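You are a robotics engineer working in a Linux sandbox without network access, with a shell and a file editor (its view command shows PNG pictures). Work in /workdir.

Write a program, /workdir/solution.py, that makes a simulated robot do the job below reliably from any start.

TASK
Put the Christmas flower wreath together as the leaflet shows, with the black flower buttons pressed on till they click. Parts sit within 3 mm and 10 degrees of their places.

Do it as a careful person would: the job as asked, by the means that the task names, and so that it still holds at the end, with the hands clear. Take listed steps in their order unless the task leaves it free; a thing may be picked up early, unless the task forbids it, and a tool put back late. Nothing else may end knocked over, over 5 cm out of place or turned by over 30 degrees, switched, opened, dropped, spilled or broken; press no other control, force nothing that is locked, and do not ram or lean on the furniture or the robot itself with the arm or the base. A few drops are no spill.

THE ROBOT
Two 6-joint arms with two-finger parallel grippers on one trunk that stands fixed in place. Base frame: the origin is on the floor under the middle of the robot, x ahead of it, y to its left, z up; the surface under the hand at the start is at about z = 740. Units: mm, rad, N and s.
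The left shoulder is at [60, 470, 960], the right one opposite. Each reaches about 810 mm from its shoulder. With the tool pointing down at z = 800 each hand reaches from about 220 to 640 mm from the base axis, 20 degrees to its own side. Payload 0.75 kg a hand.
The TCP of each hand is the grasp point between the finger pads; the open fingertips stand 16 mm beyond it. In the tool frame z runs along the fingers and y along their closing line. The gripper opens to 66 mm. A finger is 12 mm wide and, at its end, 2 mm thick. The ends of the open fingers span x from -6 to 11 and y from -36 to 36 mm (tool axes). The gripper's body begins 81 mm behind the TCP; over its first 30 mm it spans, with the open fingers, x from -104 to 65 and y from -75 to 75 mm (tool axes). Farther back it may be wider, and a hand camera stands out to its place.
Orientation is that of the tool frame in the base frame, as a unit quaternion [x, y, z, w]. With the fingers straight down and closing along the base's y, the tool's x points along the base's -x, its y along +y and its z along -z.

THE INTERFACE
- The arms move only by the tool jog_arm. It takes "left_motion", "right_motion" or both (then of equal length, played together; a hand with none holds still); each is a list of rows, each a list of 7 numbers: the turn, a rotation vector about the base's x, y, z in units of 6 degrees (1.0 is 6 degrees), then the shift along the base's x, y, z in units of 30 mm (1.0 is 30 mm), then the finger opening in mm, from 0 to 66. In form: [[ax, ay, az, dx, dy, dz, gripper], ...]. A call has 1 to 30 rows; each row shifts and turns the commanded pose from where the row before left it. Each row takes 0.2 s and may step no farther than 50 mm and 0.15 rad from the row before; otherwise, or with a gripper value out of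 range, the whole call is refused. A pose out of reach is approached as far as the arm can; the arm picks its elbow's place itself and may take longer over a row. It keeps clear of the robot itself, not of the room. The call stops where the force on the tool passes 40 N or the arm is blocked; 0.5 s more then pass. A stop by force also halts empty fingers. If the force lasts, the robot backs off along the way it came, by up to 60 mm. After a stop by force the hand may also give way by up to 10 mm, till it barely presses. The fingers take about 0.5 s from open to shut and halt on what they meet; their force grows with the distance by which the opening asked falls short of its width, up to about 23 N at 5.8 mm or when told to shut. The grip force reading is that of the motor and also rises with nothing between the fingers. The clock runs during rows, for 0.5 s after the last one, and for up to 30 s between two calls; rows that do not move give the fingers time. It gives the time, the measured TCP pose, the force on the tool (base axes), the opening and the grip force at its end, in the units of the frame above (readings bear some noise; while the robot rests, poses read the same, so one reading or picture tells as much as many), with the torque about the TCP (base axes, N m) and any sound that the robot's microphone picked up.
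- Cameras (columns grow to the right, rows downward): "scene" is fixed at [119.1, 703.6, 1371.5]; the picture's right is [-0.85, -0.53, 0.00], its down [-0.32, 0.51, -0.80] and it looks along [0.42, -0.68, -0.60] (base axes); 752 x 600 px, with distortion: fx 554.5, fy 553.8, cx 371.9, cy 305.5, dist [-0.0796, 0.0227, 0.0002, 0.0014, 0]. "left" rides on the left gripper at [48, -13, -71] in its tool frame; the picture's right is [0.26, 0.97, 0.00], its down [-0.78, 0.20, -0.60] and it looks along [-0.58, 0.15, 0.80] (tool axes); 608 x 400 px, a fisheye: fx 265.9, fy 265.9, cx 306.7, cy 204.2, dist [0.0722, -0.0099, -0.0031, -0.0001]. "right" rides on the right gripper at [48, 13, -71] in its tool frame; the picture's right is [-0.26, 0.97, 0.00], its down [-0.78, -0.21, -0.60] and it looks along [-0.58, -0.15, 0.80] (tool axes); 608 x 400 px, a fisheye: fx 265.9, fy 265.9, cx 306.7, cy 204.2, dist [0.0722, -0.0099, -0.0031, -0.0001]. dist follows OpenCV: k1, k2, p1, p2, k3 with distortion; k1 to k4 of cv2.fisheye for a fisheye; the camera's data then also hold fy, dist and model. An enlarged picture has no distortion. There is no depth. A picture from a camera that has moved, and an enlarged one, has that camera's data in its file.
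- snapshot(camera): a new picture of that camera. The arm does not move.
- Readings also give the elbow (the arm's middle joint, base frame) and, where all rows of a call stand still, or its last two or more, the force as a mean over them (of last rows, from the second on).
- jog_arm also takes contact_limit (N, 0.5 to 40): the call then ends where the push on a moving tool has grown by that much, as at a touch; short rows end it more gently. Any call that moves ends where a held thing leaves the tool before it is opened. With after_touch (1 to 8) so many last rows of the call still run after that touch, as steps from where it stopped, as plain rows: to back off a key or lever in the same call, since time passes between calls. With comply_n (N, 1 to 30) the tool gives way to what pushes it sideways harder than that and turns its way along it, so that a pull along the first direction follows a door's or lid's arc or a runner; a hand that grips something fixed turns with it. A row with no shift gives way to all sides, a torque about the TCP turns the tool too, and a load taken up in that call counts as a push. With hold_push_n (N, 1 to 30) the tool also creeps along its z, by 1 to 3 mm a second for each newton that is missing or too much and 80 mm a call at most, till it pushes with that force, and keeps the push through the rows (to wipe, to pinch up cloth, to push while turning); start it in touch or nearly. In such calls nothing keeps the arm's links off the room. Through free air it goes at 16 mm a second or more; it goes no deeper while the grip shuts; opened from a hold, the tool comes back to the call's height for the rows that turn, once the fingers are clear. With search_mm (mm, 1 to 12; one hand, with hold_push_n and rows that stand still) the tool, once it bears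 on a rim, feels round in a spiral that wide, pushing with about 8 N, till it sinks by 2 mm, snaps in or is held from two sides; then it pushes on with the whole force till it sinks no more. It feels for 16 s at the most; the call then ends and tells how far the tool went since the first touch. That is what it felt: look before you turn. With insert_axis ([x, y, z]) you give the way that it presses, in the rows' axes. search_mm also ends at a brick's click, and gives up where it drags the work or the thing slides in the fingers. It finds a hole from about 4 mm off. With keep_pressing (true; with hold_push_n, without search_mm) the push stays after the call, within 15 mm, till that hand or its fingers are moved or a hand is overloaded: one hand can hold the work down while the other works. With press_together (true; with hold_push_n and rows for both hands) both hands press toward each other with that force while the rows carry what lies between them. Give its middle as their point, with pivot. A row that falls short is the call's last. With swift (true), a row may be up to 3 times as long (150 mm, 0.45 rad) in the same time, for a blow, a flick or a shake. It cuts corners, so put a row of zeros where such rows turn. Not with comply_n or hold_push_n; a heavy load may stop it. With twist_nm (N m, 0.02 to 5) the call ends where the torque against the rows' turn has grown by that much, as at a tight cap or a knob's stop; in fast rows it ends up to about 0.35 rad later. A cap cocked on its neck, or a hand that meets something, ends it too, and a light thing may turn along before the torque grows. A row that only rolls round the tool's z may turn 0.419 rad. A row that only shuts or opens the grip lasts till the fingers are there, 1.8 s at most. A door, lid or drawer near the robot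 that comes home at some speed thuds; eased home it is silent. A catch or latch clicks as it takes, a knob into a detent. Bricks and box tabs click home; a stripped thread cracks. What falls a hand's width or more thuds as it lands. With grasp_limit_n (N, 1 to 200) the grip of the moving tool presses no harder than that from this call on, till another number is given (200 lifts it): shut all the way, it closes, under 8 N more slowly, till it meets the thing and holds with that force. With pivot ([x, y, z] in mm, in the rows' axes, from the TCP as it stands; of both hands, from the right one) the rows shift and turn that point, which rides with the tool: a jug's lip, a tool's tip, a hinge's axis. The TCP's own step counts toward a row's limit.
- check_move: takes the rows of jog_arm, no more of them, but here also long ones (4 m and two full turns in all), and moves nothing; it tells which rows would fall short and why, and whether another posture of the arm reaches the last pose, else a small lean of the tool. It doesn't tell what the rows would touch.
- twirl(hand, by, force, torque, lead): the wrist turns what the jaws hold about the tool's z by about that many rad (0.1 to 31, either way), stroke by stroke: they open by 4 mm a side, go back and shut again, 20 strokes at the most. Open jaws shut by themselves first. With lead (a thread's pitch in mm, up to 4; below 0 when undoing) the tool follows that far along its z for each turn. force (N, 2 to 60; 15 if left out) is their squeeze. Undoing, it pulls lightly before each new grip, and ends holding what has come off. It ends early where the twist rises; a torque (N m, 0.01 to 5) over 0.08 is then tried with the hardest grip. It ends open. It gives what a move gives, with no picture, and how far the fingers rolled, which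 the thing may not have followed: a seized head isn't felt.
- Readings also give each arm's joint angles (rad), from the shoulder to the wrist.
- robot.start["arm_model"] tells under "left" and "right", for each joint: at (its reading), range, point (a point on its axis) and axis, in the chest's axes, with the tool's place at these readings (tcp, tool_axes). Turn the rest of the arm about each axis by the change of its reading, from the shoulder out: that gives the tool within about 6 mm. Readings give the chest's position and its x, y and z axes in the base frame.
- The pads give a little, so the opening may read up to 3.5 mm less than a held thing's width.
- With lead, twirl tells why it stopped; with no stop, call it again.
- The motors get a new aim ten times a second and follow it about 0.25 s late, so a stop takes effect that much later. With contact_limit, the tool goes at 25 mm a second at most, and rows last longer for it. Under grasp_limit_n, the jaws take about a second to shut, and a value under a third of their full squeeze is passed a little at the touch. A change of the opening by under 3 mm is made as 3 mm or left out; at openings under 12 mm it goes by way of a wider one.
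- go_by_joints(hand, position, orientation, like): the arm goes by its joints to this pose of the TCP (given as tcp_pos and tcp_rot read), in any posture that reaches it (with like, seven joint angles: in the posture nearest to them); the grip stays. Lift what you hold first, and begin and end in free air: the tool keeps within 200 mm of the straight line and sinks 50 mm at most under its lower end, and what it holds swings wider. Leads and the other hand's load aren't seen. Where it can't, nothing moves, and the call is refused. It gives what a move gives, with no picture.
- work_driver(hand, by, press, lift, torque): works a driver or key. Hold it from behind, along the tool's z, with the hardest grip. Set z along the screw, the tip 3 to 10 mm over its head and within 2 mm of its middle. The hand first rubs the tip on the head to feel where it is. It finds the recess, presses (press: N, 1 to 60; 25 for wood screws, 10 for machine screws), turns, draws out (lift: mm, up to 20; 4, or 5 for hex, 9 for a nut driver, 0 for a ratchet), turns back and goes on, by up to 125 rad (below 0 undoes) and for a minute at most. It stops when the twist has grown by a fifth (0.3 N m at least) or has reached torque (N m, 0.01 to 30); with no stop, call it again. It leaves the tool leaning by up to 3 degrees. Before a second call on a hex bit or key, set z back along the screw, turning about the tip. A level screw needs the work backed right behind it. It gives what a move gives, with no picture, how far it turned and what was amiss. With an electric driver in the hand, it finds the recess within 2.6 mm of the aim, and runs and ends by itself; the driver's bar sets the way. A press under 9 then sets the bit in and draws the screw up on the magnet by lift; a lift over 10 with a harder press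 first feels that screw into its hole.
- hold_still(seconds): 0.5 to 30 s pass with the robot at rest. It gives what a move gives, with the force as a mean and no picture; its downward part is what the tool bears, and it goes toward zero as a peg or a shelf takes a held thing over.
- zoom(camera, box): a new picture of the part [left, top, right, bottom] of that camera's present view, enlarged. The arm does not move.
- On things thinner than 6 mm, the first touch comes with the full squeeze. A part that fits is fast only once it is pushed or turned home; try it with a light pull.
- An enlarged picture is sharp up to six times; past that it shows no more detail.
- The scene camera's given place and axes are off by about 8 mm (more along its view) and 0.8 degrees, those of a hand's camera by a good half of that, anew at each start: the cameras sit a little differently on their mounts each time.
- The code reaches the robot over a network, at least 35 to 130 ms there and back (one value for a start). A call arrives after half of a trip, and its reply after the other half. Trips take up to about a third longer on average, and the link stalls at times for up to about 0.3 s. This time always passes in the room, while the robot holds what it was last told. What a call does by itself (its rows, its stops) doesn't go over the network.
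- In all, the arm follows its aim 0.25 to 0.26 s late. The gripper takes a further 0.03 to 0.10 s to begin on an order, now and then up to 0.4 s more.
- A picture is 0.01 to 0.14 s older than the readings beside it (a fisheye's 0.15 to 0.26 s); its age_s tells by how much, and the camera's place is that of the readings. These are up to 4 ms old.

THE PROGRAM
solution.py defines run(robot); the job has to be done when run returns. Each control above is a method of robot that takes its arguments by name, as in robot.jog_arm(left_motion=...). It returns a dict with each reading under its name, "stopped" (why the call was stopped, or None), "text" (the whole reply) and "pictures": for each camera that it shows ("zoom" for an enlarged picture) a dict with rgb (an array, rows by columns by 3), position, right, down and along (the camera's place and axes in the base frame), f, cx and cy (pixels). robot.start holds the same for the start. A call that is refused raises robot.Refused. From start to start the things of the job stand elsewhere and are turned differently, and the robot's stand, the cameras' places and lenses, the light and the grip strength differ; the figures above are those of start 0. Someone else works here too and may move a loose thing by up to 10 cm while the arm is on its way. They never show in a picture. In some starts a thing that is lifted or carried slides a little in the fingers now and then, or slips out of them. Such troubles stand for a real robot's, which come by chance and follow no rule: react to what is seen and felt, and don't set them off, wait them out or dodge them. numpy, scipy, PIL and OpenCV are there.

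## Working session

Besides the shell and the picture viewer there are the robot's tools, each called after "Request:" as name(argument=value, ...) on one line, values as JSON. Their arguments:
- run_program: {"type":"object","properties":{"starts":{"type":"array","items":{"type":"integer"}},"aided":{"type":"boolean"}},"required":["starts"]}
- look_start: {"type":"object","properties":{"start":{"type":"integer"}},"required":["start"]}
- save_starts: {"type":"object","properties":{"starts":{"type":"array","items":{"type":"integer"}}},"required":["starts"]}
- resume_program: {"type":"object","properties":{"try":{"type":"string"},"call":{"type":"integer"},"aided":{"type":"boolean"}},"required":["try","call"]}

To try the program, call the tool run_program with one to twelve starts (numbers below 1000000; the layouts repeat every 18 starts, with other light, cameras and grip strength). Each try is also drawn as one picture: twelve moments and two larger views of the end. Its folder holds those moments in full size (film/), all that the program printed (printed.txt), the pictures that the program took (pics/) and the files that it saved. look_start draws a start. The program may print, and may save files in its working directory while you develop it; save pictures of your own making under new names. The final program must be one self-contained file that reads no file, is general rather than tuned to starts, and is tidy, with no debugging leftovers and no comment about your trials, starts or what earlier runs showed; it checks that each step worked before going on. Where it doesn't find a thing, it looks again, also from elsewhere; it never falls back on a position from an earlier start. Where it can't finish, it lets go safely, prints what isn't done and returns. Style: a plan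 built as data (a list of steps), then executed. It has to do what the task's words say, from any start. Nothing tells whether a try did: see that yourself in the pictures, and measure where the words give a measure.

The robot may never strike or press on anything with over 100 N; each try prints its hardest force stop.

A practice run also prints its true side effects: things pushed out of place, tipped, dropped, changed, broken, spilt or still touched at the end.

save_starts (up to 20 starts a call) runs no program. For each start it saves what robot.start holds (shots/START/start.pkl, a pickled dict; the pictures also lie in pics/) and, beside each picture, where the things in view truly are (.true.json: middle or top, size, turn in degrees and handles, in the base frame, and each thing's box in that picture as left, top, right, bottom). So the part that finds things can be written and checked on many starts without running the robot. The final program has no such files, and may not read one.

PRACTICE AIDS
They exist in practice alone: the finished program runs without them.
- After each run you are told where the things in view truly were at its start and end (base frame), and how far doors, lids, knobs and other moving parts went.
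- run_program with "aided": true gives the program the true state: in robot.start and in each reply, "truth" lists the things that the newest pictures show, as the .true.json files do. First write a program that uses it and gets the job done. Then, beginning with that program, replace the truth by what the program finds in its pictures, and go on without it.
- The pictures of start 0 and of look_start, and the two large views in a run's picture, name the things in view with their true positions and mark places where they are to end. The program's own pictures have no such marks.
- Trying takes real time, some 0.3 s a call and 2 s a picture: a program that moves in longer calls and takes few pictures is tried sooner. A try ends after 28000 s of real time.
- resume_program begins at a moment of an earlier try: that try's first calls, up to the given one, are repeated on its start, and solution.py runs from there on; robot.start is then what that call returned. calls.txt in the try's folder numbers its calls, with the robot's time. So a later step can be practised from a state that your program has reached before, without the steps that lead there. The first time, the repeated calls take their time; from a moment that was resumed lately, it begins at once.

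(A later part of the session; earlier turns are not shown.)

```bash
cd /workdir && ls src dev && wc -l src/* && cat src/50_arm*
```

```text
dev:
ba.py
both.pkl
build.sh
buttons.pkl
e1.py
e2.py
e3.py
e4.py
e5.py
ed.py
fing.py
fitlib.py
fl.py
h_030_start108.pkl
h_030_start109.pkl
h_030_start110.pkl
h_030_start111.pkl
h_030_start112.pkl
h_030_start114.pkl
h_030_start115.pkl
h_030_start116.pkl
h_030_start117.pkl
h_030_start118.pkl
h_030_start120.pkl
h_030_start123.pkl
h_031_start120.pkl
h_f032_start104.pkl
h_f032_start108.pkl
h_f032_start111.pkl
h_f032_start115.pkl
h_f032_start117.pkl
h_f032_start120.pkl
h_f032_start131.pkl
h_f032_start137.pkl
h_f032_start139.pkl
h_f032_start140.pkl
h_f032_start142.pkl
h_f032_start143.pkl
h_f034_start0.pkl
h_f034_start4.pkl
h_f034_start9.pkl
h_g036_start199.pkl
h_g036_start200.pkl
h_g036_start201.pkl
h_g036_start202.pkl
h_g036_start204.pkl
h_g036_start205.pkl
h_g036_start206.pkl
h_g036_start208.pkl
h_g036_start211.pkl
h_g036_start212.pkl
h_g036_start213.pkl
h_g036_start215.pkl
harv2.py
harv3.py
harvest.py
kin.py
kp.py
mp.py
n.sh
parts.py
plt.py
pp.py
ringm.py
rp.py
sheet.py
slides.py
solution_032.py
src_029
src_030
src_032
src_036
src_039
src_047
stage.sh
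stands0.txt
t1.py
t10.py
t11.py
t12.py
t13.py
t14.py
t15.py
t16.py
t17.py
t18.py
t19.py
t2.py
t20.py
t21.py
t22.py
t3.py
t4.py
t5.py
t6.py
t7.py
t8.py
t9.py
tail.py
v1.py
v10.py
v11.py
v12.py
v13.py
v2.py
v3.py
v4.py
v5.py
v6.py
v7.py
v8.py
v9.py
x1.py
x2.py
x3.py
x4.py
x5.py
x6.py
xlib.py
zz.py

src:
10_head.py
20_shapes.py
30_vision.py
40_find.py
50_arm.py
60_slide.py
70_job.py
   96 src/10_head.py
  266 src/20_shapes.py
  144 src/30_vision.py
  367 src/40_find.py
  314 src/50_arm.py
  104 src/60_slide.py
  805 src/70_job.py
 2096 total

# ---------------------------------------------------------------- the arms

TIPS = frame(np.diag([-1.0, 1.0, -1.0]), (4.5, 0, 16))      # the hand's frame in the tool's
WRIST = np.array([4.5, 0, 216.0])                           # the wrist's middle in the hand's frame
FINE_REACH, FULL_REACH, ARM_LENGTH = 576.0, 588.0, 606.0    # from the shoulder to the wrist
FARTHEST = 720.0                                            # from the shoulder to a part, with a leaning hand
ROLL_LIMIT = radians(157)
OPEN, SHUT = 66.0, 0.0
RUN_UP = np.array([0, 0, 28, 0.03, 0.010, 0])               # outward, sideways, up, and the turns about these
MOST_MISS = np.array([6, 6, 6, 0.04, 0.04, 0.04])


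class Level:
    """Learns, over the postures of an arm, how far the hand's read tilt and height are off."""

    def __init__(self):
        self.postures, self.errors, self.noise = np.zeros((0, 12)), np.zeros((0, 3)), np.zeros(0)
        self.weights = self.errors

    @staticmethod
    def posture(T):
        return np.r_[T[:3, 3] / 250, T[:3, :2].ravel() / 3, T[:3, 2] / 0.7]

    def likeness(self, postures):
        distance = ((postures[:, None] - self.postures) ** 2).sum(2)
        return 0.06 ** 2 + 0.015 ** 2 * np.exp(-distance / 2) + 0.004 ** 2 * np.exp(-distance * 8)

    def learn(self, T, error, noise):
        self.postures = np.r_[self.postures[-199:], [self.posture(T)]]
        self.errors, self.noise = np.r_[self.errors[-199:], [error]], np.r_[self.noise[-199:], noise]
        self.weights = np.linalg.solve(self.likeness(self.postures) + np.diag(self.noise ** 2), self.errors)

    def error(self, T):
        return self.likeness(self.posture(T)[None])[0] @ self.weights


class Arm:
    """One arm with its camera. Poses are those of the hand's frame, with the level set right."""

    JOINTS = [0, 1, 3, 4, 5, 6]

    def __init__(self, robot, side):
        self.robot, self.side = robot, side
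        start = robot.start
        model = start["arm_model"][side]
        chest = frame(np.transpose(start["chest axes"]), start["chest position"])
        axes = np.array(model["axis"])[self.JOINTS] @ chest[:3, :3].T
        self.axes = axes / norm(axes, axis=1)[:, None]
        self.pivots = apply(chest, np.array(model["point"])[self.JOINTS])
        self.zero = np.array(model["at"])[self.JOINTS]
        tool = frame(Rotation.from_matrix(np.transpose(model["tool_axes"])).as_matrix(), model["tcp"])
        self.home = chest @ tool @ TIPS
        self.shoulder = np.r_[self.pivots[0, :2], self.pivots[1, 2]]
        self.rest = pose(300, self.shoulder[1], 985)
        self.level, self.twist, self.sounds = Level(), 0.0, []
        self.take(start)
        self.aim = self.reading
        self.sides, self.miss = np.zeros(6), np.zeros(6)
        self.opening = OPEN
        self.lens = self.mount = None

    def take(self, reply):
        self.reply = reply
        turn = Rotation.from_quat(reply[self.side + "_tcp_rot"]).as_matrix()
        self.reading = frame(turn, reply[self.side + "_tcp_pos"]) @ TIPS
        self.joints = self.solve(self.reading, np.array(reply[self.side + "_joint angles"])[self.JOINTS])
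        self.gap = reply[self.side + "_finger_gap"]
        self.sounds += re.findall("snap|click|pop", str(reply.get("heard")))
        if reply.get("heard"): note('HEARD',reply["heard"])  #DEV

    # Kinematics

    def forward(self, joints):
        """The hand's pose and its change with each joint."""
        T, axes, pivots = np.eye(4), [], []
        for axis, pivot, angle in zip(self.axes, self.pivots, joints - self.zero):
            axes.append(T[:3, :3] @ axis)
            pivots.append(apply(T, pivot))
            R = rot(axis * angle)
            T = T @ frame(R, pivot - R @ pivot)
        T = T @ self.home
        return T, np.c_[np.cross(axes, T[:3, 3] - pivots), axes].T

    def solve(self, goal, joints):
        for _ in range(30):
            T, J = self.forward(joints)
            step = np.linalg.lstsq(J, offset(goal, T), rcond=1e-7)[0]
            joints = joints + step / max(1, abs(step).max() / 0.3)
            if abs(step).max() < 1e-4:
                break
        return joints

    def bearing(self, place):
        return np.arctan2(place[..., 1] - self.shoulder[1], place[..., 0] - self.shoulder[0])

    def roll(self, T):
        return wrap(heading(T) - self.bearing(T[:3, 3]))

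    def stretch(self, T):
        return norm(apply(self.as_read(T), WRIST) - self.shoulder)

    def wrist(self, T):
        """How far the hand is bent down from the line of the forearm, how far in all, and its roll."""
        x, y, z = wrist = apply(T, WRIST) - self.shoulder
        slope = np.arctan2(z, np.hypot(x, y)) - np.arccos(min(norm(wrist) / ARM_LENGTH, 1))
        R = inv(pose(yaw=np.arctan2(y, x), pitch=-slope - pi / 2)) @ T
        bend = np.arccos(np.clip(R[2, 2], -1, 1))
        return bend * np.cos(np.arctan2(R[1, 2], R[0, 2])), bend, np.arctan2(R[2, 1], -R[2, 0])

    def winding(self, T):
        return max(abs(self.wrist(T)[2]), abs(self.roll(T)))

    def reaches(self, T, limit=FULL_REACH):
        down, bend, _ = self.wrist(T)
        return 230 < self.stretch(T) < limit and down > 0.25 and bend < 2.1 and self.winding(T) < ROLL_LIMIT

    def correction(self, reading):
        tilt_x, tilt_y, height = self.level.error(reading)
        tilt = rot(UP * self.bearing(reading[:3, 3])) @ (tilt_x, tilt_y, 0)
        return np.r_[UP * height, rotvec(rot(UP * self.twist) @ rot(tilt))]

    def as_read(self, T):
        return moved(T, -self.correction(moved(T, -self.correction(T))))

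    @property
    def pose(self):
        return moved(self.reading, self.correction(self.reading))

    # Moving

    def sweep(self, start, goal, pace):
        """Poses from start to goal, in steps of pace mm, swinging about the shoulder."""
        def polar(T):
            return np.r_[norm(T[:2, 3] - self.shoulder[:2]), self.bearing(T[:3, 3]), T[2, 3],
                         self.roll(T), lean(T)]
        a, b = polar(start), polar(goal)
        turn = norm(np.r_[b[1] - a[1] + b[3] - a[3], b[4:] - a[4:]])
        count = int(max(norm(goal[:3, 3] - start[:3, 3]) / pace, turn / min(0.12, pace / 100))) + 1
        return [frame(rot(p[4:]) @ rot(UP * (p[1] + p[3])), np.r_[self.shoulder[:2] + p[0] * unit(p[1]), p[2]])
                for p in np.linspace(a, b, count + 1)[1:]]

    def lead(self, joints):
        """How far each joint's aim has to lie beyond the joint, against its sag and friction."""
        sag = np.array([-1, max(-15.5 - 24 * joints[1], -29), -6, 0, 0, 0])
        friction = np.array([2.8, 14.7 + 9.5 * joints[1], 6.5, 2.7, 3.3, 3])
        return (sag + self.sides * friction) / 1000

    def jog(self, aims, rest=0, **options):
        """Sends aims, then rest still rows. Tells whether they all ran."""
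        rows = []
        for aim in aims:
            step = offset(aim @ inv(TIPS), self.aim @ inv(TIPS))
            parts = int(max(norm(step[:3]) / 48, norm(step[3:]) / 0.145)) + 1
            rows += [np.r_[step[3:] / radians(6), step[:3] / 30] / parts] * parts
            self.aim = aim
        rows = [[*map(float, row), float(self.opening)] for row in rows + [np.zeros(6)] * rest]
        for first in range(0, len(rows), 30):
            self.take(self.robot.jog_arm(**{self.side + "_motion": rows[first:first + 30]}, **options))
            if self.reply["stopped"] or any("out of reach" in key for key in self.reply):
                self.lose_aim()
                return False
        return True

    def lose_aim(self):
        self.sides = np.zeros(6)
        self.aim = self.forward(self.joints + self.lead(self.joints))[0]

    def renew_aim(self):
        """In free air: sends the aim as an absolute pose, since rows and stops let it drift."""
        tool = self.aim @ inv(TIPS)
        try:
            self.take(self.robot.go_by_joints(
                hand=self.side, position=tool[:3, 3].tolist(), like=list(self.reply[self.side + "_joint angles"]),
                orientation=Rotation.from_matrix(tool[:3, :3]).as_quat().tolist()))
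        except self.robot.Refused:
            return
        if self.reply["stopped"]:
            self.lose_aim()

    def trace(self, readings):
        """Drives the hand through read poses, one a row, leading each joint the way it turns."""
        aims, last = [], self.joints
        for T in readings:
            joints = self.solve(T, last)
            self.sides = np.where(abs(joints - last) > 3e-4, np.sign(joints - last), self.sides)
            aims.append(self.forward(joints + self.lead(joints))[0])
            last = joints
        return self.jog(aims, rest=1)

    def move(self, *goals, pace=25):
        stops = [self.reading, *map(self.as_read, goals)]
        return self.trace([T for a, b in zip(stops, stops[1:]) for T in self.sweep(a, b, pace)])

    def land(self, goal, tolerance, point=(0, 0, 0)):
        """Comes straight down on a pose until a point of the hand is within the tolerance.

        The joints stick and jump on small corrections, so each try is a new, eased descent in
        which the hand also rights itself and all joints keep sliding. A hand that ends twice at
        the same height, short of its goal, bears on something and is not pressed any deeper.
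        """
        at = pose(*point)
        wanted = self.as_read(goal) @ at
        radial = np.kron(np.eye(2), rot(UP * self.bearing(wanted[:3, 3])))
        sag, short = self.miss[2], np.inf
        for attempt in range(5):
            aim = moved(wanted, -radial @ self.miss)
            descent = [moved(aim, radial @ RUN_UP * k) @ inv(at) for k in (1, 1, 0.72, 0.46, 0.25, 0.1, 0.02, 0)]
            free = self.trace(self.sweep(self.reading, descent[0], 20) + descent[1:])
            error = offset(self.reading @ at, wanted)
            note('land',(radial.T@error)*[1,1,1,1e3,1e3,1e3],self.miss*[1,1,1,1e3,1e3,1e3])  #DEV
            bears, short = error[2] > 1.5 and abs(error[2] - short) < 0.4, error[2]
            self.miss += 0.4 * radial.T @ np.clip(error, -MOST_MISS, MOST_MISS)
            self.miss = np.clip(self.miss, -MOST_MISS, MOST_MISS)
            if bears:
                wanted, self.miss[2] = raised(wanted, short + 0.3), sag
                note('bears',short)  #DEV
            if not free or (attempt and short > (3.8 if bears else 5.5)):
                raise Trouble("the hand was stopped on its way down")
            if norm(error[:2]) < tolerance and abs(short) < 0.5 + tolerance and norm(error[3:]) < 0.025:
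                return

    def sink(self, depth, first, step):
        """Goes on straight down, in steps, until it has gone that deep or the hand stays behind."""
        aim, top = self.aim, self.reading[2, 3]
        for sunk in np.linspace(min(first, depth), depth, max(int((depth - first) / step) + 2, 1)):
            free = self.jog([raised(aim, -z) for z in np.linspace(aim[2, 3] - self.aim[2, 3], sunk, 4)[1:]], rest=1)
            note('sink',sunk,self.reading[2,3]-top+sunk)  #DEV
            if not free or self.reading[2, 3] > top - sunk + 4:
                return

    def push(self, depth):
        """Lowers the aim, which presses on what the hand bears on. Gives the force read upward."""
        self.jog([raised(self.aim, -depth)], rest=1)
        return self.reply[self.side + "_wrist_force"][2]

    def grip(self, opening):
        self.opening = opening
        self.jog([], rest=3)

    # Looking

    def look(self, at=None, radius=None):
        """A new picture: the whole view, or that around a point enlarged."""
        if at is None:
            picture = self.robot.snapshot(camera=self.side)["pictures"][self.side]
        else:
            self.lens.T = self.pose @ self.mount
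            half = np.clip(self.lens.f * radius / norm(at - self.lens.T[:3, 3]), 35, 170)
            size = np.array(self.lens.mask.shape[::-1])
            middle = np.clip(self.lens.project(np.asarray(at)), half, size - half)
            box = np.r_[middle - half, middle + half].tolist()
            picture = self.robot.zoom(camera=self.side, box=box)["pictures"]["zoom"]
        return View(picture, self.pose @ self.mount).without(finger_bodies(self.gap), self.pose)

    def calibrate(self):
        """Finds where the camera sits on the hand, from the open fingers in its picture."""
        self.grip(OPEN)
        picture = self.robot.snapshot(camera=self.side)["pictures"][self.side]
        axes = Rotation.from_matrix(np.c_[picture["right"], picture["down"], picture["along"]])
        self.lens = View(picture, inv(self.reading) @ frame(axes.as_matrix(), picture["position"]))
        found = best(fit(lambda eye: finger_edges(self.gap, eye), pose(x, y), self.lens, (4, 3, 2) + FINE,
                         (8, 8, 8, 0.008, 0.008, 0.008)) for x in (-6, 0, 6) for y in (-4, 4))
        self.mount = inv(found.T) @ self.lens.T
        return found.quality

    def learn_level(self, found, height, view):
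        """Learns from a thing that lies level at a known height; gives its pose anew."""
        before, tilt = self.pose, -lean(found.T)
        level = moved(before, np.r_[0, 0, 0, tilt]) @ inv(before) @ found.T
        error = self.level.error(self.reading) + np.r_[
            (rot(-UP * (self.bearing(before[:3, 3]) + self.twist)) @ tilt)[:2], height - level[2, 3]]
        self.level.learn(self.reading, error, 0.002 + max(found.doubt[3:5]))
        change = self.pose @ inv(before)
        view.T = change @ view.T
        return change @ found.T

    def learn_twist(self, sightings):
        """Learns how far the read heading is off, from (hand, ring) places of a ring at rest."""
        hands, rings = (np.array(sightings) @ (1, 1j)).T
        arms, scatter = rings - hands - np.mean(rings - hands), rings - rings.mean()
        twist = -(scatter * arms.conj()).imag.sum() / ((abs(arms) ** 2).sum() + 50 ** 2)
        note('twist',np.degrees(self.twist),np.degrees(twist),abs(scatter + 1j * twist * arms))  #DEV
        if abs(scatter + 1j * twist * arms).max() < 8:
            self.twist += twist

    def vantage(self, place, distance):
        """A hand pose from which the camera looks at a place as steeply as the arm allows."""
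        yaw = self.bearing(place)
        for slant in radians(np.arange(0, 60, 5)):
            T = pose(yaw=yaw, pitch=radians(17) - slant)
            eye = place + distance * np.r_[-np.sin(slant) * unit(yaw), np.cos(slant)]
            T[:3, 3] = eye - T[:3, :3] @ (-43.5, 0, 87)
            if self.stretch(T) < FINE_REACH:
                return T
        return self.vantage(place - np.r_[40 * unit(yaw), 0], distance)


def hand_points(opening):
    """Points on the fingers, the camera and the underside of the gripper's body."""
    fingers = [finger_point(opening, side, far, outer, height) for side in (1, -1) for far in (0, 1)
               for outer in (0, 1) for height in (0, 6, 14, 25, 40, 55, 70)]
    knuckles = [(-23, side * (opening / 2 + y), 58) for side in (1, -1) for y in (7, 17, 28)]
    camera = [(x, y, 74) for x in (-66, -50, -34) for y in range(-32, 33, 16)]
    body = [(x, y, 95) for x in range(-60, 109, 21) for y in range(-75, 76, 25)]
    return np.vstack([fingers, knuckles, camera, body])


def clearance(points, posts):
    """The least distance from points to upright cylinders (x, y, radius, top)."""
    posts = np.reshape(posts, (-1, 4))
    beside = norm(points[:, None, :2] - posts[:, :2], axis=2) - posts[:, 2]
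    return np.maximum(beside, points[:, 2:] - posts[:, 3]).min(initial=100)
```

```bash
cd /workdir && cat src/70_job.py | sed -n 1,420p
```

```text
# ---------------------------------------------------------------- the job

@dataclass(frozen=True, eq=False)
class Step:
    kind: Kind
    seat: np.ndarray        # the part's pose on the ring
    entry: float            # height of the peg or cup that it goes over
    colour: str = None


def on_pegs(kind, height, turn=0.0, colours=(None,) * 4):
    return [Step(kind, pose(yaw=k * pi / 2) @ pose(RING_MIDDLE, 0, height, turn), PEG_HEIGHT, colour)
            for k, colour in enumerate(colours)]


def on_cups(kind, height):
    return [Step(kind, pose(yaw=(k + 0.5) * pi / 2) @ pose(RING_MIDDLE, 0, height), CUP_HEIGHT) for k in range(4)]


# The leaflet's stages in their order; pegs count anticlockwise from the bow.
PLAN = [
    on_pegs(LEAF, 0, radians(50)),
    on_pegs(FLOWER, 8, colours=("pink", "orange", "teal", "yellow")),
    on_pegs(BUTTON, 16),
    on_cups(COLLAR, 0),
    on_cups(CANDLE, 0),
]
SIDE = {LEAF: "left", FLOWER: "left", BUTTON: "left", COLLAR: "right", CANDLE: "right"}
LOOKOUTS = {
    "left": [(430, 380), (570, 300), (540, 120), (340, 200), (520, 560), (330, 540), (680, 200), (680, 450), (400, 0)],
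    "right": [(400, -270), (520, -230), (470, -480), (340, -120), (560, -50), (320, -420), (660, -300), (400, 0)],
}
RING_LOOKOUTS = [(460, 20), (350, 100), (540, 100), (520, -100), (350, -80)]
PITCH_RANGE = radians([-42, 33])    # of a hand close above the table
MEETING = (380, 0, 1100)            # where one hand passes a part to the other
NUDGES = [(0, 0), (0, 0), (1.3, 0), (-1.3, 0), (0, 1), (0, -1)]     # of the aim, try by try, to put a part on
PATIENCE = 16                       # rounds of work that may pass without a part going on


class Bench:
    """Both arms, the wreath and the loose parts as last seen."""

    def __init__(self, robot):
        self.robot = robot
        self.arms = {side: Arm(robot, side) for side in ("left", "right")}
        self.arm = None
        self.wreath, self.parts = Wreath(), []
        self.held = None        # the part in the hand, with its pose in the hand's frame
        self.leaflets = {}      # as each arm sees it
        self.rubble = []        # low things around the part that is being picked
        self.grasp = None       # the hand's pose for the pick that is under way
        self.setbacks = []      # such poses of picks that went wrong
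        self.stray = None       # where a part has last been dropped or set down
        self.redone = []        # steps whose parts were found out of place afterwards

    # Getting about

    def obstacles(self, but=None):
        posts = [post for part in self.parts if part is not but for post in part.kind.posts(part.T)]
        if self.arm in self.leaflets:
            posts += self.leaflets[self.arm].posts()
        return posts + ([] if self.wreath.T is None else self.wreath.posts(self.wreath.T))

    def travel(self, goal):
        """Goes to a pose by way of the lowest height that clears everything."""
        arm, start = self.arm, self.arm.pose
        points = hand_points(arm.opening)
        if self.held:
            points = np.vstack([points] + [apply(self.held.T, body[::5]) for body in self.held.kind.bodies()])
        posts = [post for post in self.obstacles() if post[3] > TABLE + 60]
        hang = -min(apply(T, points)[:, 2].min() - T[2, 3] for T in (start, goal))
        for height in TABLE + hang + np.array([55, 80, 100, 125, 160]):
            a, b = (raised(T, max(height - T[2, 3], 0)) for T in (start, goal))
            if min(clearance(apply(T, points), posts) for T in arm.sweep(a, b, 20)) > 18:
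                break
        if not arm.move(a, b, goal):
            raise Trouble("the arm was stopped on its way")
        arm.renew_aim()

    def park(self):
        self.travel(self.arm.rest)

    def use(self, arm):
        if arm is not self.arm:
            self.park()
            self.arm = arm
            self.find_ring()

    def view_of(self, place, distance=340):
        """A picture of a place, from farther off where the hand needs the room."""
        for extra in range(0, 101, 20):
            goal = self.arm.vantage(np.r_[place[:2], TABLE], distance + extra)
            if clearance(apply(goal, hand_points(OPEN)), self.obstacles()) > 25:
                break
        self.travel(goal)
        return self.past_held(self.arm.look())

    def past_held(self, view):
        return view.without(self.held.kind.bodies(), self.arm.pose @ self.held.T) if self.held else view

    def prepare(self):
        for arm in self.arms.values():
            self.arm = arm
            for y in (arm.shoulder[1], 0.6 * arm.shoulder[1], 0.3 * arm.shoulder[1]):
                self.travel(pose(330, y, 985))
                if arm.calibrate() > 0.7:
                    break
            else:
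                raise Trouble(f"the {arm.side} camera does not show the fingers")
            self.park()
        self.find_ring()
        for side in ("right", "left"):
            self.use(self.arms[side])
            self.leaflets[self.arm] = Leaflet([self.view_of(self.wreath.T[:2, 3] + (90, y)) for y in (-60, 60)])
            self.restock()

    # The ring

    def note_ring(self, found, view):
        self.wreath.T = self.arm.learn_level(found, RING_TOP, view)

    def find_ring(self):
        """Finds the ring from high up; the first time, also its bow."""
        known = self.wreath.T is not None
        places = [self.wreath.T[:2, 3], *RING_LOOKOUTS] if known else RING_LOOKOUTS
        for place in places:
            view = self.view_of(place)
            found = self.wreath.search(view, place, 200)
            if not found:
                continue
            turn = bow_turn(view, found.T)
            if known or turn is not None:
                found.T = found.T @ (np.eye(4) if turn is None else turn)
                self.note_ring(found, view)
                return view
        raise Trouble("the ring is not to be seen")

    def see_ring(self, view, doubt):
        """Follows the ring in a close view; tells how far it lay from where it was expected."""
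        before = self.wreath.T
        found = self.wreath.track(view, doubt)
        if not found:
            return np.inf
        self.note_ring(found, view)
        return apart(before, self.wreath.T)

    def sight_ring(self, places):
        """Looks at places around the ring. Yields each view that shows it, with the hand's and the ring's pose."""
        for place in places:
            view = self.view_of(place, 360)
            found = self.wreath.search(view, self.wreath.T[:2, 3], 120)
            if found:
                self.note_ring(found, view)
                yield view, self.arm.pose, self.wreath.T

    def survey_floor(self):
        """Maps the bare table around the ring from several sides."""
        arm, wreath = self.arm, self.wreath
        centre = wreath.T[:2, 3]
        sides = (130, 2 * pi / 3), (200, 0.3), (130, -2 * pi / 3), (60, pi)
        sights = list(self.sight_ring(centre - r * unit(arm.bearing(centre) + angle) for r, angle in sides))
        if len(sights) < 2:
            raise Trouble("the table around the ring is not to be seen")
        before = arm.pose
        arm.learn_twist([(hand[:2, 3], ring[:2, 3]) for _, hand, ring in sights])
        wreath.T = arm.pose @ inv(before) @ wreath.T
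        level = pose(*wreath.T[:2, 3], RING_TOP, heading(wreath.T))
        floor = Floor(level[:2, 3])
        floor.trust(flat(level), RING_OUTER + 22)
        floor.trust(flat(level @ pose(130)), 50)
        for extra in range(3, -1, -1):
            for view, _, ring in sights:
                view.T = level @ inv(ring) @ view.T
                floor.add(view.without(wreath.bodies(), level))
            spot = floor.blind_spot(230)
            if spot is None or not extra:
                break
            note('blind',spot)  #DEV
            sights = self.sight_ring([spot])
        floor.close()
        dev_floor(floor,level)  #DEV
        return floor

    def slide_ring(self, grip, slide):
        """Takes the band between the fingers and slides the ring over the table."""
        arm, wreath = self.arm, self.wreath
        arm.opening = OPEN
        self.travel(raised(wreath.T @ grip, 55))
        if self.see_ring(arm.look(), 8) > 20 or not arm.reaches(wreath.T @ grip):
            raise Trouble("the ring has been moved")
        arm.land(wreath.T @ grip, 2)
        arm.grip(SHUT)
        note('band gap',arm.gap)  #DEV
        if abs(arm.gap - (RING_OUTER - RING_INNER - 1.5)) > 3.5:
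            raise Trouble("the fingers missed the ring")
        start, (x, y, turn) = upright(wreath.T), slide
        pieces = int(max(np.hypot(x, y) / 70, abs(turn) / radians(25))) + 1
        lag = np.zeros(6)
        for piece in range(pieces + 1):
            hold = inv(upright(wreath.T)) @ arm.pose
            marks = [start @ pose(k * x, k * y, 0.5, k * turn)
                     for k in np.minimum((piece + np.array([0.33, 0.67, 1])) / pieces, 1)]
            path = [moved(mark @ hold, lag) for mark in marks]
            if not all(map(arm.reaches, path)) or abs(wrap(heading(hold) - heading(grip))) > radians(18):
                break
            arm.move(*path, pace=12)
            wreath.T = arm.pose @ inv(hold)
            note('slid',ps(wreath.T),ps(marks[-1])[[0,1,5]],arm.gap)  #DEV
            found = wreath.track(arm.look(), 8)
            if not found:
                break
            wreath.T = found.T
            lag[:2] = np.clip(lag[:2] + 0.7 * offset(marks[-1], wreath.T)[:2], -6, 6)
            if piece == pieces - 1 and apart(marks[-1], wreath.T) < 3:
                break
        self.let_go(OPEN, 55)
        if self.see_ring(arm.look(), 8) == np.inf:
            self.find_ring()

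    def distance_to(self, step):
        return norm((self.wreath.T @ step.seat)[:2, 3] - self.arm.shoulder[:2])

    def slants_for(self, step):
        """The slants of the hand with which the arm reaches a seat."""
        return [slant for slant in step.kind.slants if self.distance_to(step) < seat_reach(slant) + 12]

    def bring_ring(self, steps):
        """Slides and turns the ring until the arm reaches as many of the seats as it can."""
        arm, floor = self.arm, self.survey_floor()
        arms = sorted(self.arms.values(), key=lambda other: other is not arm)
        for _ in range(6):
            plan = plan_slide(floor, self.wreath, arms, [s.seat for s in steps], seat_reach(steps[0].kind.slants[0]))
            if plan is None:
                break
            mover, grip, slide = plan
            self.use(mover)
            self.slide_ring(grip, slide)
            self.use(arm)

    def next_seat(self, steps):
        """The step to do next, with its seat brought within reach.

        A candle keeps the hand from the band beside it, so all cups are brought near beforehand
        where that can be done, and the farthest is filled first.
        """
        kind = steps[0].kind

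        def handy():
            return [step for step in steps if kind.slants[0] in self.slants_for(step)]

        if len(handy()) < (len(steps) if kind is CANDLE else 1):
            self.bring_ring(steps)
        steps = [step for step in steps if self.slants_for(step)]
        if not steps:
            raise Trouble("the ring cannot be brought within reach")
        return (max if kind is CANDLE else min)(steps, key=self.distance_to)

    # Loose parts

    def sight_parts(self, view, kind, place, half, z, askew, lenient=False):
        """The loose parts of a kind around a place; askew: also such as have fallen."""
        count = 30 if kind is BUTTON else 8
        parts = find_parts(view, kind, place, half, z, count, askew, lenient)
        if askew and kind is CANDLE:
            for T in [part.T for part in parts] + [self.wreath.T @ s.seat for s in self.wreath.done if s.kind is kind]:
                view = view.without(kind.bodies(), T)
            parts += fallen_candles(view.without([BOW], self.wreath.T), place, half)
        return [part for part in parts if not self.is_on_wreath(part, view)]

    def take_stock(self, place, kinds, distance=340, askew=False):
        arm, leaflet = self.arm, self.leaflets[self.arm]
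        view = self.view_of(place, distance).without(leaflet.bodies(), leaflet.T)
        for kind in kinds:
            for part in self.sight_parts(view, kind, place, 260, kind.rests[0], askew):
                if norm(part.T[:2, 3] - arm.shoulder[:2]) < FARTHEST:
                    part.side = arm.side
                    if any(step.colour == part.colour for step in self.wreath.done):
                        part.colour = None
                    self.parts = [p for p in self.parts if p.kind is not kind or apart(p.T, part.T) > 22] + [part]

    def restock(self):
        """Looks anew at the parts on this arm's side."""
        side = self.arm.side
        kinds = {step.kind for stage in PLAN for step in stage if step not in self.wreath.done}
        self.parts = [part for part in self.parts if part.side != side]
        for place in LOOKOUTS[side][:2]:
            self.take_stock(place, [kind for kind in SIDE if kind in kinds and SIDE[kind] == side])

    def is_on_wreath(self, part, view):
        """Whether what was seen is a mounted part, or a cup that looks like a button."""
        kind, eye = part.kind, view.T[:3, 3]
        steps = self.wreath.done + on_cups(CANDLE, 0) if kind is BUTTON else [
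            step for step in self.wreath.done if step.kind is kind]
        sight = (kind.middle(part.T) - eye) / norm(kind.middle(part.T) - eye)
        return any(norm(np.cross(kind.middle(self.wreath.T @ step.seat) - eye, sight)) < 20 for step in steps)

    def loose(self, steps):
        return [p for p in self.parts if any(p.kind is s.kind and p.colour in (None, s.colour) for s in steps)]

    def source(self, steps):
        """The loose part to take next for one of the steps; the arms look about where none is known."""
        kind = steps[0].kind
        for side in sorted(LOOKOUTS, key=lambda side: side != SIDE[kind]):
            for place in LOOKOUTS[side]:
                if not self.loose(steps):
                    self.use(self.arms[side])
                    self.take_stock(place, [kind], askew=True)
        if not self.loose(steps):
            raise Trouble(f"no loose {kind.name} is to be seen")

        def rank(part):
            near = self.arms[part.side].shoulder[:2] if self.stray is None else self.stray
            in_the_way = apart(part.T, self.wreath.T) < RING_OUTER + kind.radius
            return self.setbacks_with(part) - 3 * in_the_way, norm(part.T[:2, 3] - near)
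        return min(self.loose(steps), key=rank)

    def setbacks_with(self, part):
        return sum(apart(pose(*part.kind.middle(part.T)), grasp) < 35 for grasp in self.setbacks)

    def strain(self, T, points, posts, taking):
        """How awkward a hand pose is: infinite where it is out of reach, collides or has failed twice."""
        arm, now = self.arm, self.arm.pose
        if not arm.reaches(T, FULL_REACH - 4):
            return np.inf
        room = clearance(apply(T, points), posts[norm(posts[:, :2] - T[:2, 3], axis=1) < 220])
        turning = abs(arm.roll(T)) + 6 * norm(lean(T)) + 2 * norm(offset(T, now)[3:]) * (apart(T, now) < 60)
        stretching = max(0, arm.stretch(T) - 545) / 12 + 8 * max(0, 0.6 - arm.wrist(T)[0])
        tried = taking * sum(apart(T, grasp) < 12 and norm(offset(T, grasp)[3:]) < 0.2 for grasp in self.setbacks)
        return np.inf if room < -1 or tried > 1 else 2 * max(0, 6 - room) + turning + stretching + 4 * tried

    def best_pose(self, poses, opening, but=None):
        """Of several hand poses the least awkward one, with its strain; but: the part to be taken."""
        points, posts = hand_points(opening), np.array(self.obstacles(but) + (self.rubble if but else []))
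        strains = [self.strain(T, points, posts, bool(but)) for T in poses]
        return poses[np.argmin(strains)], min(strains)

    def best_grip(self, part, slants):
        """A hand pose on a part, the pitch to set it down with if it has to be laid anew, and the strain."""
        for rank, (grips, pitch) in enumerate(grip_choices(part, slants)):
            hand, strain = self.best_pose(grips, opening_for(part.kind), part)
            if strain < np.inf:
                return hand, pitch, strain + 5 * rank
        return None, None, 1000

    def choose_grip(self, part, slants):
        hand, pitch, strain = self.best_grip(part, slants)
        note('pose cost',strain,pitch)  #DEV
        self.grasp = pose(*part.kind.middle(part.T)) if hand is None else hand
        if hand is None:
            raise Trouble(f"the {part.kind.name} is out of reach")
        return hand, pitch

    def close_view(self, kind, T):
        return self.arm.look(kind.middle(T), 20) if kind is BUTTON else self.arm.look()

    def see_part(self, part):
        """Finds a part anew near its last place, and what lies around it."""
        arm, kind, view = self.arm, part.kind, self.arm.look()
        place = kind.middle(part.T)
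        for askew, z in product((False, True), (place[2] - kind.height / 2, *kind.rests)):
            near = self.sight_parts(view, kind, place, 25, z, askew, lenient=askew)
            if near:
                break
        else:
            raise Trouble(f"the {kind.name} is not where it was")
        nearest = min(near, key=lambda other: norm(kind.middle(other.T)[:2] - place[:2]))
        T, part.colour = nearest.T, nearest.colour
        if kind is BUTTON:
            found = button_pose(self.close_view(kind, T), kind.middle(T))
        else:
            leaning = [kind.tilted(T, np.r_[0.22 * u, 0]) for u in unit(np.arange(6) * pi / 3)]
            found = refit_or(kind, T, leaning, view, 6, whole=T[2, 2] < 0.7)
        note('see',ps(found.T),found.quality,found.doubt)  #DEV
        if found.quality < kind.least:
            raise Trouble(f"what looked like a {kind.name} is none")
        on_stand = kind is not BUTTON and abs(found.T[2, 3] - kind.rests[0]) < 6 and norm(lean(found.T)) < 0.06
        if on_stand and kind.symmetry:
            found.T = arm.learn_level(found, STAND, view)
        part.T = kind.settled(found.T)
        if not on_stand:
            points = grid(kind.middle(part.T), kind.width / 2 + 28, kind.middle(part.T)[2] - 4, 0.8)
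            around = view.without([body * (1.1, 1.1, 1) for body in kind.bodies()], part.T)
            self.rubble = [(x, y, 0, z + 5) for x, y, z in points[clutter(around, points, sharp=True)[1]][::3]]

    def see_held(self, view, whole=True):
        """Measures how the held part sits in the hand, where it may have slid or turned."""
        arm, held, kind = self.arm, self.held, self.held.kind
        if kind is BUTTON:
            view = self.close_view(BUTTON, arm.pose @ held.T)
        slid = [arm.pose @ pose(x, 0, z, pitch=pitch) @ held.T
                for x, z in ((0, 0), (0, -6), (5, -3), (-5, -3)) for pitch in (0, -0.25, 0.25)]
        found = refit_or(kind, arm.pose @ held.T, slid, view, 2, whole)
        note('held',ps(inv(arm.pose)@found.T),found.quality,'gap',arm.gap)  #DEV
        if found.quality < kind.least or arm.gap < 5:
            raise Trouble(f"the {kind.name} is not in the hand")
        held.T = inv(arm.pose) @ found.T

    def pick(self, part, step):
        """Picks a part up for a step. Gives the pitch to set it down with, if it has to be laid anew."""
        arm, kind, slants = self.arm, part.kind, self.slants_for(step)
        arm.opening, self.rubble = OPEN, []
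        hand, pitch = self.choose_grip(part, slants)

        def hover():
            rise = kind.middle(part.T)[2] + kind.height / 2 + kind.hover - hand[2, 3]
            back = hand @ pose(z=rise / hand[2, 2])
            return back if arm.reaches(back) else raised(hand, rise)

        for _ in range(3):
            self.travel(hover())
            self.see_part(part)
            if part.colour not in (None, step.colour):
                raise Trouble(f"what looked like the {step.colour} flower is {part.colour}")
            hand, pitch = self.choose_grip(part, slants)
            if apart(hover(), arm.pose) < 14 and norm(offset(hand, arm.pose)[3:]) < 0.4:
                break
        grip, arm.opening = inv(part.T) @ hand, opening_for(kind)
        for _ in range(3):
            arm.land(part.T @ grip, 1.2)
```

```bash
cd /workdir && cat src/70_job.py | sed -n 421,810p
```

```text
            beside = [pose(*2.5 * u) @ part.T for u in unit(np.arange(6) * pi / 3)]
            found = refit_or(kind, part.T, beside, self.close_view(kind, part.T), 3, whole=part.T[2, 2] < 0.7)
            error = offset(found.T @ grip, arm.pose)
            note('at grip',error[:3],np.degrees(error[3:]),found.quality)  #DEV
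            if found.quality < kind.least * 0.9:
                if self.setbacks_with(part):
                    break       # it may be hidden from here: the grip will tell
                raise Trouble(f"the {kind.name} is not between the fingers")
            part.T = kind.settled(found.T)
            if norm(error[:2]) < 2 and abs(error[2]) < 1.5:
                break
        arm.grip(SHUT)
        note('gap',arm.gap)  #DEV
        if not kind.is_gripped(arm.gap):
            raise Trouble(f"the fingers missed the {kind.name}")
        self.parts.remove(part)
        self.held = Part(kind, inv(arm.pose) @ part.T, part.colour)
        arm.move(raised(arm.pose, 20), raised(arm.pose, 35), pace=8)
        return pitch

    def let_go(self, opening, rise):
        self.arm.grip(opening)
        self.held = None
        self.arm.move(raised(self.arm.pose, rise), pace=12)

    def free_spot(self):
        """A bare place on the table, on the outer side of this arm's board."""
        outward = np.sign(self.arm.shoulder[1])
        floor = Floor((440, outward * 580))
        for x in (570, 460, 350):
            floor.add(self.view_of((x, outward * 580), 300))
        floor.close()
        spots = np.add.outer(np.arange(370, 521, 10), 1j * outward * np.arange(400, 671, 10)).ravel()
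        worth = np.minimum(floor.room(spots), 80) - abs(spots - complex(420, outward * 520)) / 10
        dev_floor(floor,None)  #DEV
        note('spot',spots[worth.argmax()],floor.room(spots)[worth.argmax()])  #DEV
        return np.array([spots[worth.argmax()].real, spots[worth.argmax()].imag])

    def set_down(self, pitch=None):
        """Puts the held part on the table with the hand at that pitch, or else upright."""
        arm, held, kind = self.arm, self.held, self.held.kind
        spot = self.free_spot()
        if pitch is None:
            pitch = -np.arctan2(held.T[0, 2], held.T[2, 2])
            pitch = pitch if kind is CANDLE else np.clip(wrap(pitch, pi), *PITCH_RANGE)
        tilted = pose(pitch=pitch) @ held.T
        middle, bottom = kind.middle(tilted), apply(tilted, np.vstack(kind.bodies()))[:, 2].min()
        hands = [pose(*spot, TABLE, k * pi / 12) @ pose(-middle[0], -middle[1], -bottom, 0, pitch) for k in range(24)]
        self.rubble, self.setbacks = [], []
        strains = [self.best_pose([hand], OPEN)[1] for hand in hands]
        if min(strains) == np.inf:
            raise Trouble(f"there is no room to set the {kind.name} down")
        rests = [Part(kind, kind.settled(hand @ held.T, pi), held.colour, arm.side) for hand in hands]
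        k = np.argmin([strain + self.best_grip(rest, kind.slants)[2] for strain, rest in zip(strains, rests)])
        hand = hands[k]
        note('set down',np.degrees(pitch),ps(hand),ps(rests[k].T))  #DEV
        self.travel(raised(hand, 40))
        arm.land(raised(hand, 8), 2)
        arm.sink(24, 6, 2)
        arm.push(-4)
        self.parts.append(rests[k])
        self.stray = spot
        self.let_go(opening_for(kind), kind.height + 25)

    def meet(self, taker, grip):
        """Closes a hand in on the part that the other one holds out, and grips it.

        Gives the part as that hand holds it, or None.
        """
        kind, T, miss = self.held.kind, self.arm.pose @ self.held.T, np.zeros(6)
        taker.opening, part = OPEN, None
        for distance in (110, 50, 22, 0):
            aim = moved(T @ grip @ pose(z=distance), -miss)
            if not taker.move(aim, pace=12 if part else 25):
                return None
            miss, view = offset(taker.pose, aim), taker.look()
            if not part:
                level = copy.copy(view)
                level.T = inv(T) @ view.T
                part = next((p for z in (0, -25, 25) for p in find_parts(level, kind, (0, 0), 60, z, 3, True)), None)
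                if not part:
                    return None
                T = T @ min((part.T @ turn for turn in kind.turns()), key=lambda T: abs(heading(T)))
            found = refit(kind, T, view, 6, tilt=0.06)
            note('meet',distance,miss[:3],np.degrees(miss[3:]),ps(inv(found.T@grip)@taker.pose),found.quality)  #DEV
            if found.quality < kind.least:
                return None
            T = found.T
        part.T = inv(taker.pose) @ T
        taker.grip(SHUT)
        note('gap',taker.gap)  #DEV
        return part if kind.is_gripped(taker.gap) else None

    def turn_over(self):
        """Passes a flat part to the other hand, which takes it by its face and sets it down."""
        giver, held, kind = self.arm, self.held, self.held.kind
        taker = next(arm for arm in self.arms.values() if arm is not giver)
        tips = np.array([(0, kind.width / 2, 0), (0, -kind.width / 2, 0)])
        grips = [turn @ grip @ pose(kind.aside, 0, -3) for turn in kind.turns() for grip in kind.grips]
        grips = [grip for grip in grips if norm(apply(held.T @ grip, tips)[:, None] - tips, axis=2).min() > 17]
        offers = [pose(*MEETING, np.sign(giver.shoulder[1]) * pi / 2, pi / 2) @ pose(yaw=k * pi / 12) for k in range(24)]
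        _, k, j = min((max(giver.winding(offer), taker.winding(offer @ held.T @ grip)), k, j)
                      for k, offer in enumerate(offers) for j, grip in enumerate(grips))
        self.travel(offers[k])
        taken = self.meet(taker, grips[j])
        idle = giver if taken else taker
        idle.grip(OPEN)
        idle.move(idle.pose @ pose(z=80), idle.rest)
        if not taken:
            raise Trouble(f"the {kind.name} was not passed on")
        self.arm, self.held = taker, taken
        self.find_ring()
        self.set_down()

    # Mounting

    def hand_at(self, step):
        """The hand's poses that put the held part on a seat."""
        return [self.wreath.T @ step.seat @ turn @ inv(self.held.T) for turn in step.kind.turns()]

    def observe(self, doubt, whole=True):
        """Measures the held part and the ring; tells whether the ring is where it was expected."""
        view = self.arm.look()
        self.see_held(view, whole)
        return self.see_ring(self.past_held(view), doubt) < 15

    def insert(self, step, nudge):
        """Lines the held part up over its seat and lowers it. Tells whether it has gone on."""
        arm, kind = self.arm, step.kind
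        rise = step.entry - step.seat[2, 3]

        def goal():
            return min(self.hand_at(step), key=lambda T: norm(offset(T, arm.pose)[3:])) @ pose(*nudge)

        def misfit():
            error = offset(arm.pose @ self.held.T, goal() @ self.held.T)
            note('misfit',rot(-UP*heading(arm.pose))@error[:3],np.degrees(error[3:]))  #DEV
            return error

        for attempt in range(4):
            arm.land(raised(goal(), rise + 4), 0.6, self.held.T[:3, 3])
            if not self.observe(1):
                return False
            error = misfit()
            if norm(error[:2]) < 0.8 + 0.2 * attempt and norm(error[3:]) < 0.04:
                break
        else:
            return False
        arm.sounds.clear()
        arm.sink(error[2] + (-2 if kind is BUTTON else 2), 9, 6)
        self.observe(1, whole=False)
        error = misfit()
        if norm(error[:2]) < 3 and error[2] < 5.5:
            return True
        arm.move(raised(goal(), rise + 8), pace=6)
        return False

    def place(self, step):
        arm, kind = self.arm, step.kind
        for attempt, nudge in enumerate(NUDGES):
            hand, strain = self.best_pose(self.hand_at(step), kind.width + 8)
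            if strain == np.inf:
                raise Trouble("the seat is out of reach")
            self.travel(raised(hand, step.entry - step.seat[2, 3] + 32 + 25 * (attempt % 3)))
            if not self.observe(6):
                self.find_ring()
            elif self.insert(step, nudge):
                break
        else:
            raise Trouble(f"the {kind.name} does not go on")
        if kind is BUTTON:
            self.press()
        self.let_go(kind.width + 10, max(35, kind.height - kind.grips[0][2, 3] + 12))
        if kind is BUTTON:
            self.click_home(step)
        self.check(step)

    def has_clicked(self):
        return self.arm.sounds[-1:] not in ([], ["pop"])

    def press(self):
        """Presses down harder and harder until it clicks, then takes the push back."""
        arm, depth = self.arm, 0
        while depth < 60 and not self.has_clicked():
            force = arm.push(2.5)
            depth += 2.5
            note('push',depth,force,ps(arm.pose))  #DEV
            if force > 36 or arm.reply["stopped"]:
                break
        if not arm.reply["stopped"]:
            arm.push(-depth)

    def click_home(self, step):
        """Presses with shut fingertips on a button that sits on its peg and has not clicked."""
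        arm = self.arm
        for _ in range(3):
            if self.has_clicked():
                return
            arm.grip(SHUT)
            self.see_ring(arm.look(), 1.5)
            top = apply(self.wreath.T @ step.seat, UP * (BUTTON.height + 6))
            arm.land(pose(*top, heading(arm.pose)), 0.8)
            self.press()
            self.let_go(opening_for(BUTTON), 30)

    def is_seated(self, step, view):
        kind, seat = step.kind, self.wreath.T @ step.seat
        found = refit(kind, seat, view, 3)
        error = offset(found.T, seat)
        note('CHECK',step.kind.name,ps(inv(seat)@found.T),found.quality,round(found.support))  #DEV
        seen = found.quality > kind.least and found.support > 30
        sunk = abs(error[2]) < (6.5 if kind is CANDLE else 2.8)
        return seen and sunk and norm(error[:2]) < 2.8 and norm(error[3:]) < radians(8)

    def inspect(self, step):
        """Looks closely at a seat, if need be from several sides, for its part sitting there."""
        for shift in (0, 40, -40):
            seat = (self.wreath.T @ step.seat)[:2, 3]
            view = self.view_of(seat + shift * unit(self.arm.bearing(seat) + 2), 205)
            if self.see_ring(view, 6) == np.inf:
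                self.find_ring()
            elif self.is_seated(step, view):
                return True
        return False

    def take_back(self, step):
        self.wreath.done.remove(step)
        self.stray = (self.wreath.T @ step.seat)[:2, 3]
        raise Trouble(f"the {step.kind.name} does not sit in its place")

    def check(self, step):
        """Counts a step as done if its part has clicked home, or is seen to sit in its place."""
        self.wreath.done.append(step)
        if step.kind is BUTTON:
            seated = self.has_clicked()
        else:
            view = self.arm.look()
            seated = self.see_ring(view, 1.5) < np.inf and self.is_seated(step, view) or self.inspect(step)
        if not seated:
            self.take_back(step)
        self.stray, self.setbacks = None, []

    def review(self):
        """Makes sure that the parts which lie open on the wreath still sit in their places."""
        tops = {tuple(step.seat[:2, 3].round()): step for step in self.wreath.done}
        steps = [step for step in tops.values() if step.kind is not BUTTON and self.redone.count(step) < 2]
        if not steps:
            return
        view = self.view_of(self.wreath.T[:2, 3], 250)
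        if self.see_ring(view, 8) == np.inf:
            view = self.find_ring()
        note('REVIEW')  #DEV
        for step in [step for step in steps if not self.is_seated(step, view)]:
            if not self.inspect(step):
                self.redone.append(step)
                self.take_back(step)

    # The course of the work

    def advance(self, todo):
        """Mounts one of the parts that are still to go on, or lays it better for that."""
        self.use(self.arms[self.source(todo).side])
        step = self.next_seat([step for step in todo if any(p.side == self.arm.side for p in self.loose([step]))])
        note('STEP',step.kind.name,step.colour,ps(step.seat),self.distance_to(step))  #DEV
        part = self.source([step])
        try:
            pitch = self.pick(part, step)
        except Trouble:
            self.setbacks.append(self.grasp)
            raise
        if pitch is not None:
            self.set_down(pitch)
        elif part.face_down:
            self.turn_over()
        else:
            self.place(step)

    def empty_hand(self):
        arm = self.arm
        if self.held and arm.gap > 5:
            arm.move(raised(arm.pose, 40), pace=8)
            try:
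                self.set_down()
            except Trouble as trouble:
                note('TROUBLE in set_down',trouble)  #DEV
                if arm.gap > 5:
                    arm.sink(arm.pose[2, 3] - TABLE, 5, 5)
        if self.held:
            self.stray = arm.pose[:2, 3]
        self.let_go(min(max(arm.opening, arm.gap + 14), OPEN), 40 * (arm.pose[2, 3] < TABLE + 120))

    def recover(self, kind):
        """After a setback: frees the hand and looks at everything anew."""
        self.empty_hand()
        self.find_ring()
        self.restock()
        if self.stray is not None:
            self.take_stock(self.stray, [kind], 260, askew=True)
        self.review()

    def withdraw(self):
        """Leaves both hands empty and clear of the work."""
        try:
            self.empty_hand()
            self.park()
        except (Trouble, self.robot.Refused) as trouble:
            print(f"The {self.arm.side} arm is not parked, because {trouble}.")

    def due(self, plan):
        """The steps still to do in the first stage that is not complete."""
        missing = ([step for step in stage if step not in self.wreath.done] for stage in plan)
        return next(filter(None, missing), [])

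    def work_through(self, plan):
        most, idle, trouble = 0, 0, None
        while todo := self.due(plan):
            if idle == PATIENCE:
                raise trouble or Trouble(f"the {todo[0].kind.name} will not stand up")
            try:
                if trouble:
                    self.recover(todo[0].kind)
                trouble = None
                self.advance(todo)
                if all(step in self.wreath.done for step in todo):
                    self.review()
            except Trouble as setback:
                note('TROUBLE',setback)  #DEV
                trouble = setback
            idle = 0 if len(self.wreath.done) > most else idle + 1
            most = max(most, len(self.wreath.done))


def grip_choices(part, slants):
    """Sets of hand poses on a part, the best first, each with the pitch to set the part down with.

    A pitch of None means that the part can be taken on from that grip. A part that is far off or
    hemmed in is first brought to a free spot. A round one that lies, or stands on its head, is
    tipped up a quarter turn at a time.
    """
    kind = part.kind
    T, slants = (raised(kind.turned_over(part.T), -0.5), (0,)) if part.face_down else (part.T, slants)

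    def standing(*pitches):
        return [T @ turn @ grip @ pose(z=6, pitch=pitch) @ pose(z=-6)
                for turn in kind.turns() for grip in kind.grips for pitch in pitches]

    def tipped(yaws, pitch):
        waist = apply(T, UP * max(6, kind.grips[0][2, 3]))
        return [pose(*waist, yaw, radians(pitch)) @ pose(z=6 - kind.radius) for yaw in yaws]

    if kind.symmetry or T[2, 2] > 0.7:
        yield standing(*-radians(slants)), None
        yield [hand @ pose(x) for hand in standing(0) for x in {-kind.aside, kind.aside}], 0
        for pitch in radians([-15, -30, -42]):
            yield standing(pitch), pitch
        return
    head = np.arctan2(T[1, 2], T[0, 2])
    fore, back = ([head], [head + pi]) if T[2, 2] > -0.7 else [np.arange(24) * pi / 12] * 2
    for taken, left in kind.tips:
        yield tipped(fore if taken > left else back, taken), radians(left)
    for pitch in (0, -15, 15, -30, 30, -42):
        yield tipped([*fore, *back], pitch), radians(pitch)


def seat_reach(slant):
    return 548 + WRIST[2] * np.sin(radians(slant))


def opening_for(kind):
    return min(kind.width + (12 if kind is BUTTON else 16), OPEN)


def run(robot):
    bench = Bench(robot)
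    try:
        bench.prepare()
        bench.work_through(PLAN)
    except (Trouble, robot.Refused) as trouble:
        print(f"Stopped, because {trouble}.")
    bench.withdraw()
    missing = [step for stage in PLAN for step in stage if step not in bench.wreath.done]
    for step in missing:
        print(f"Not mounted: {step.colour or 'a'} {step.kind.name}")
    if not missing:
        print("The wreath is complete.")
```

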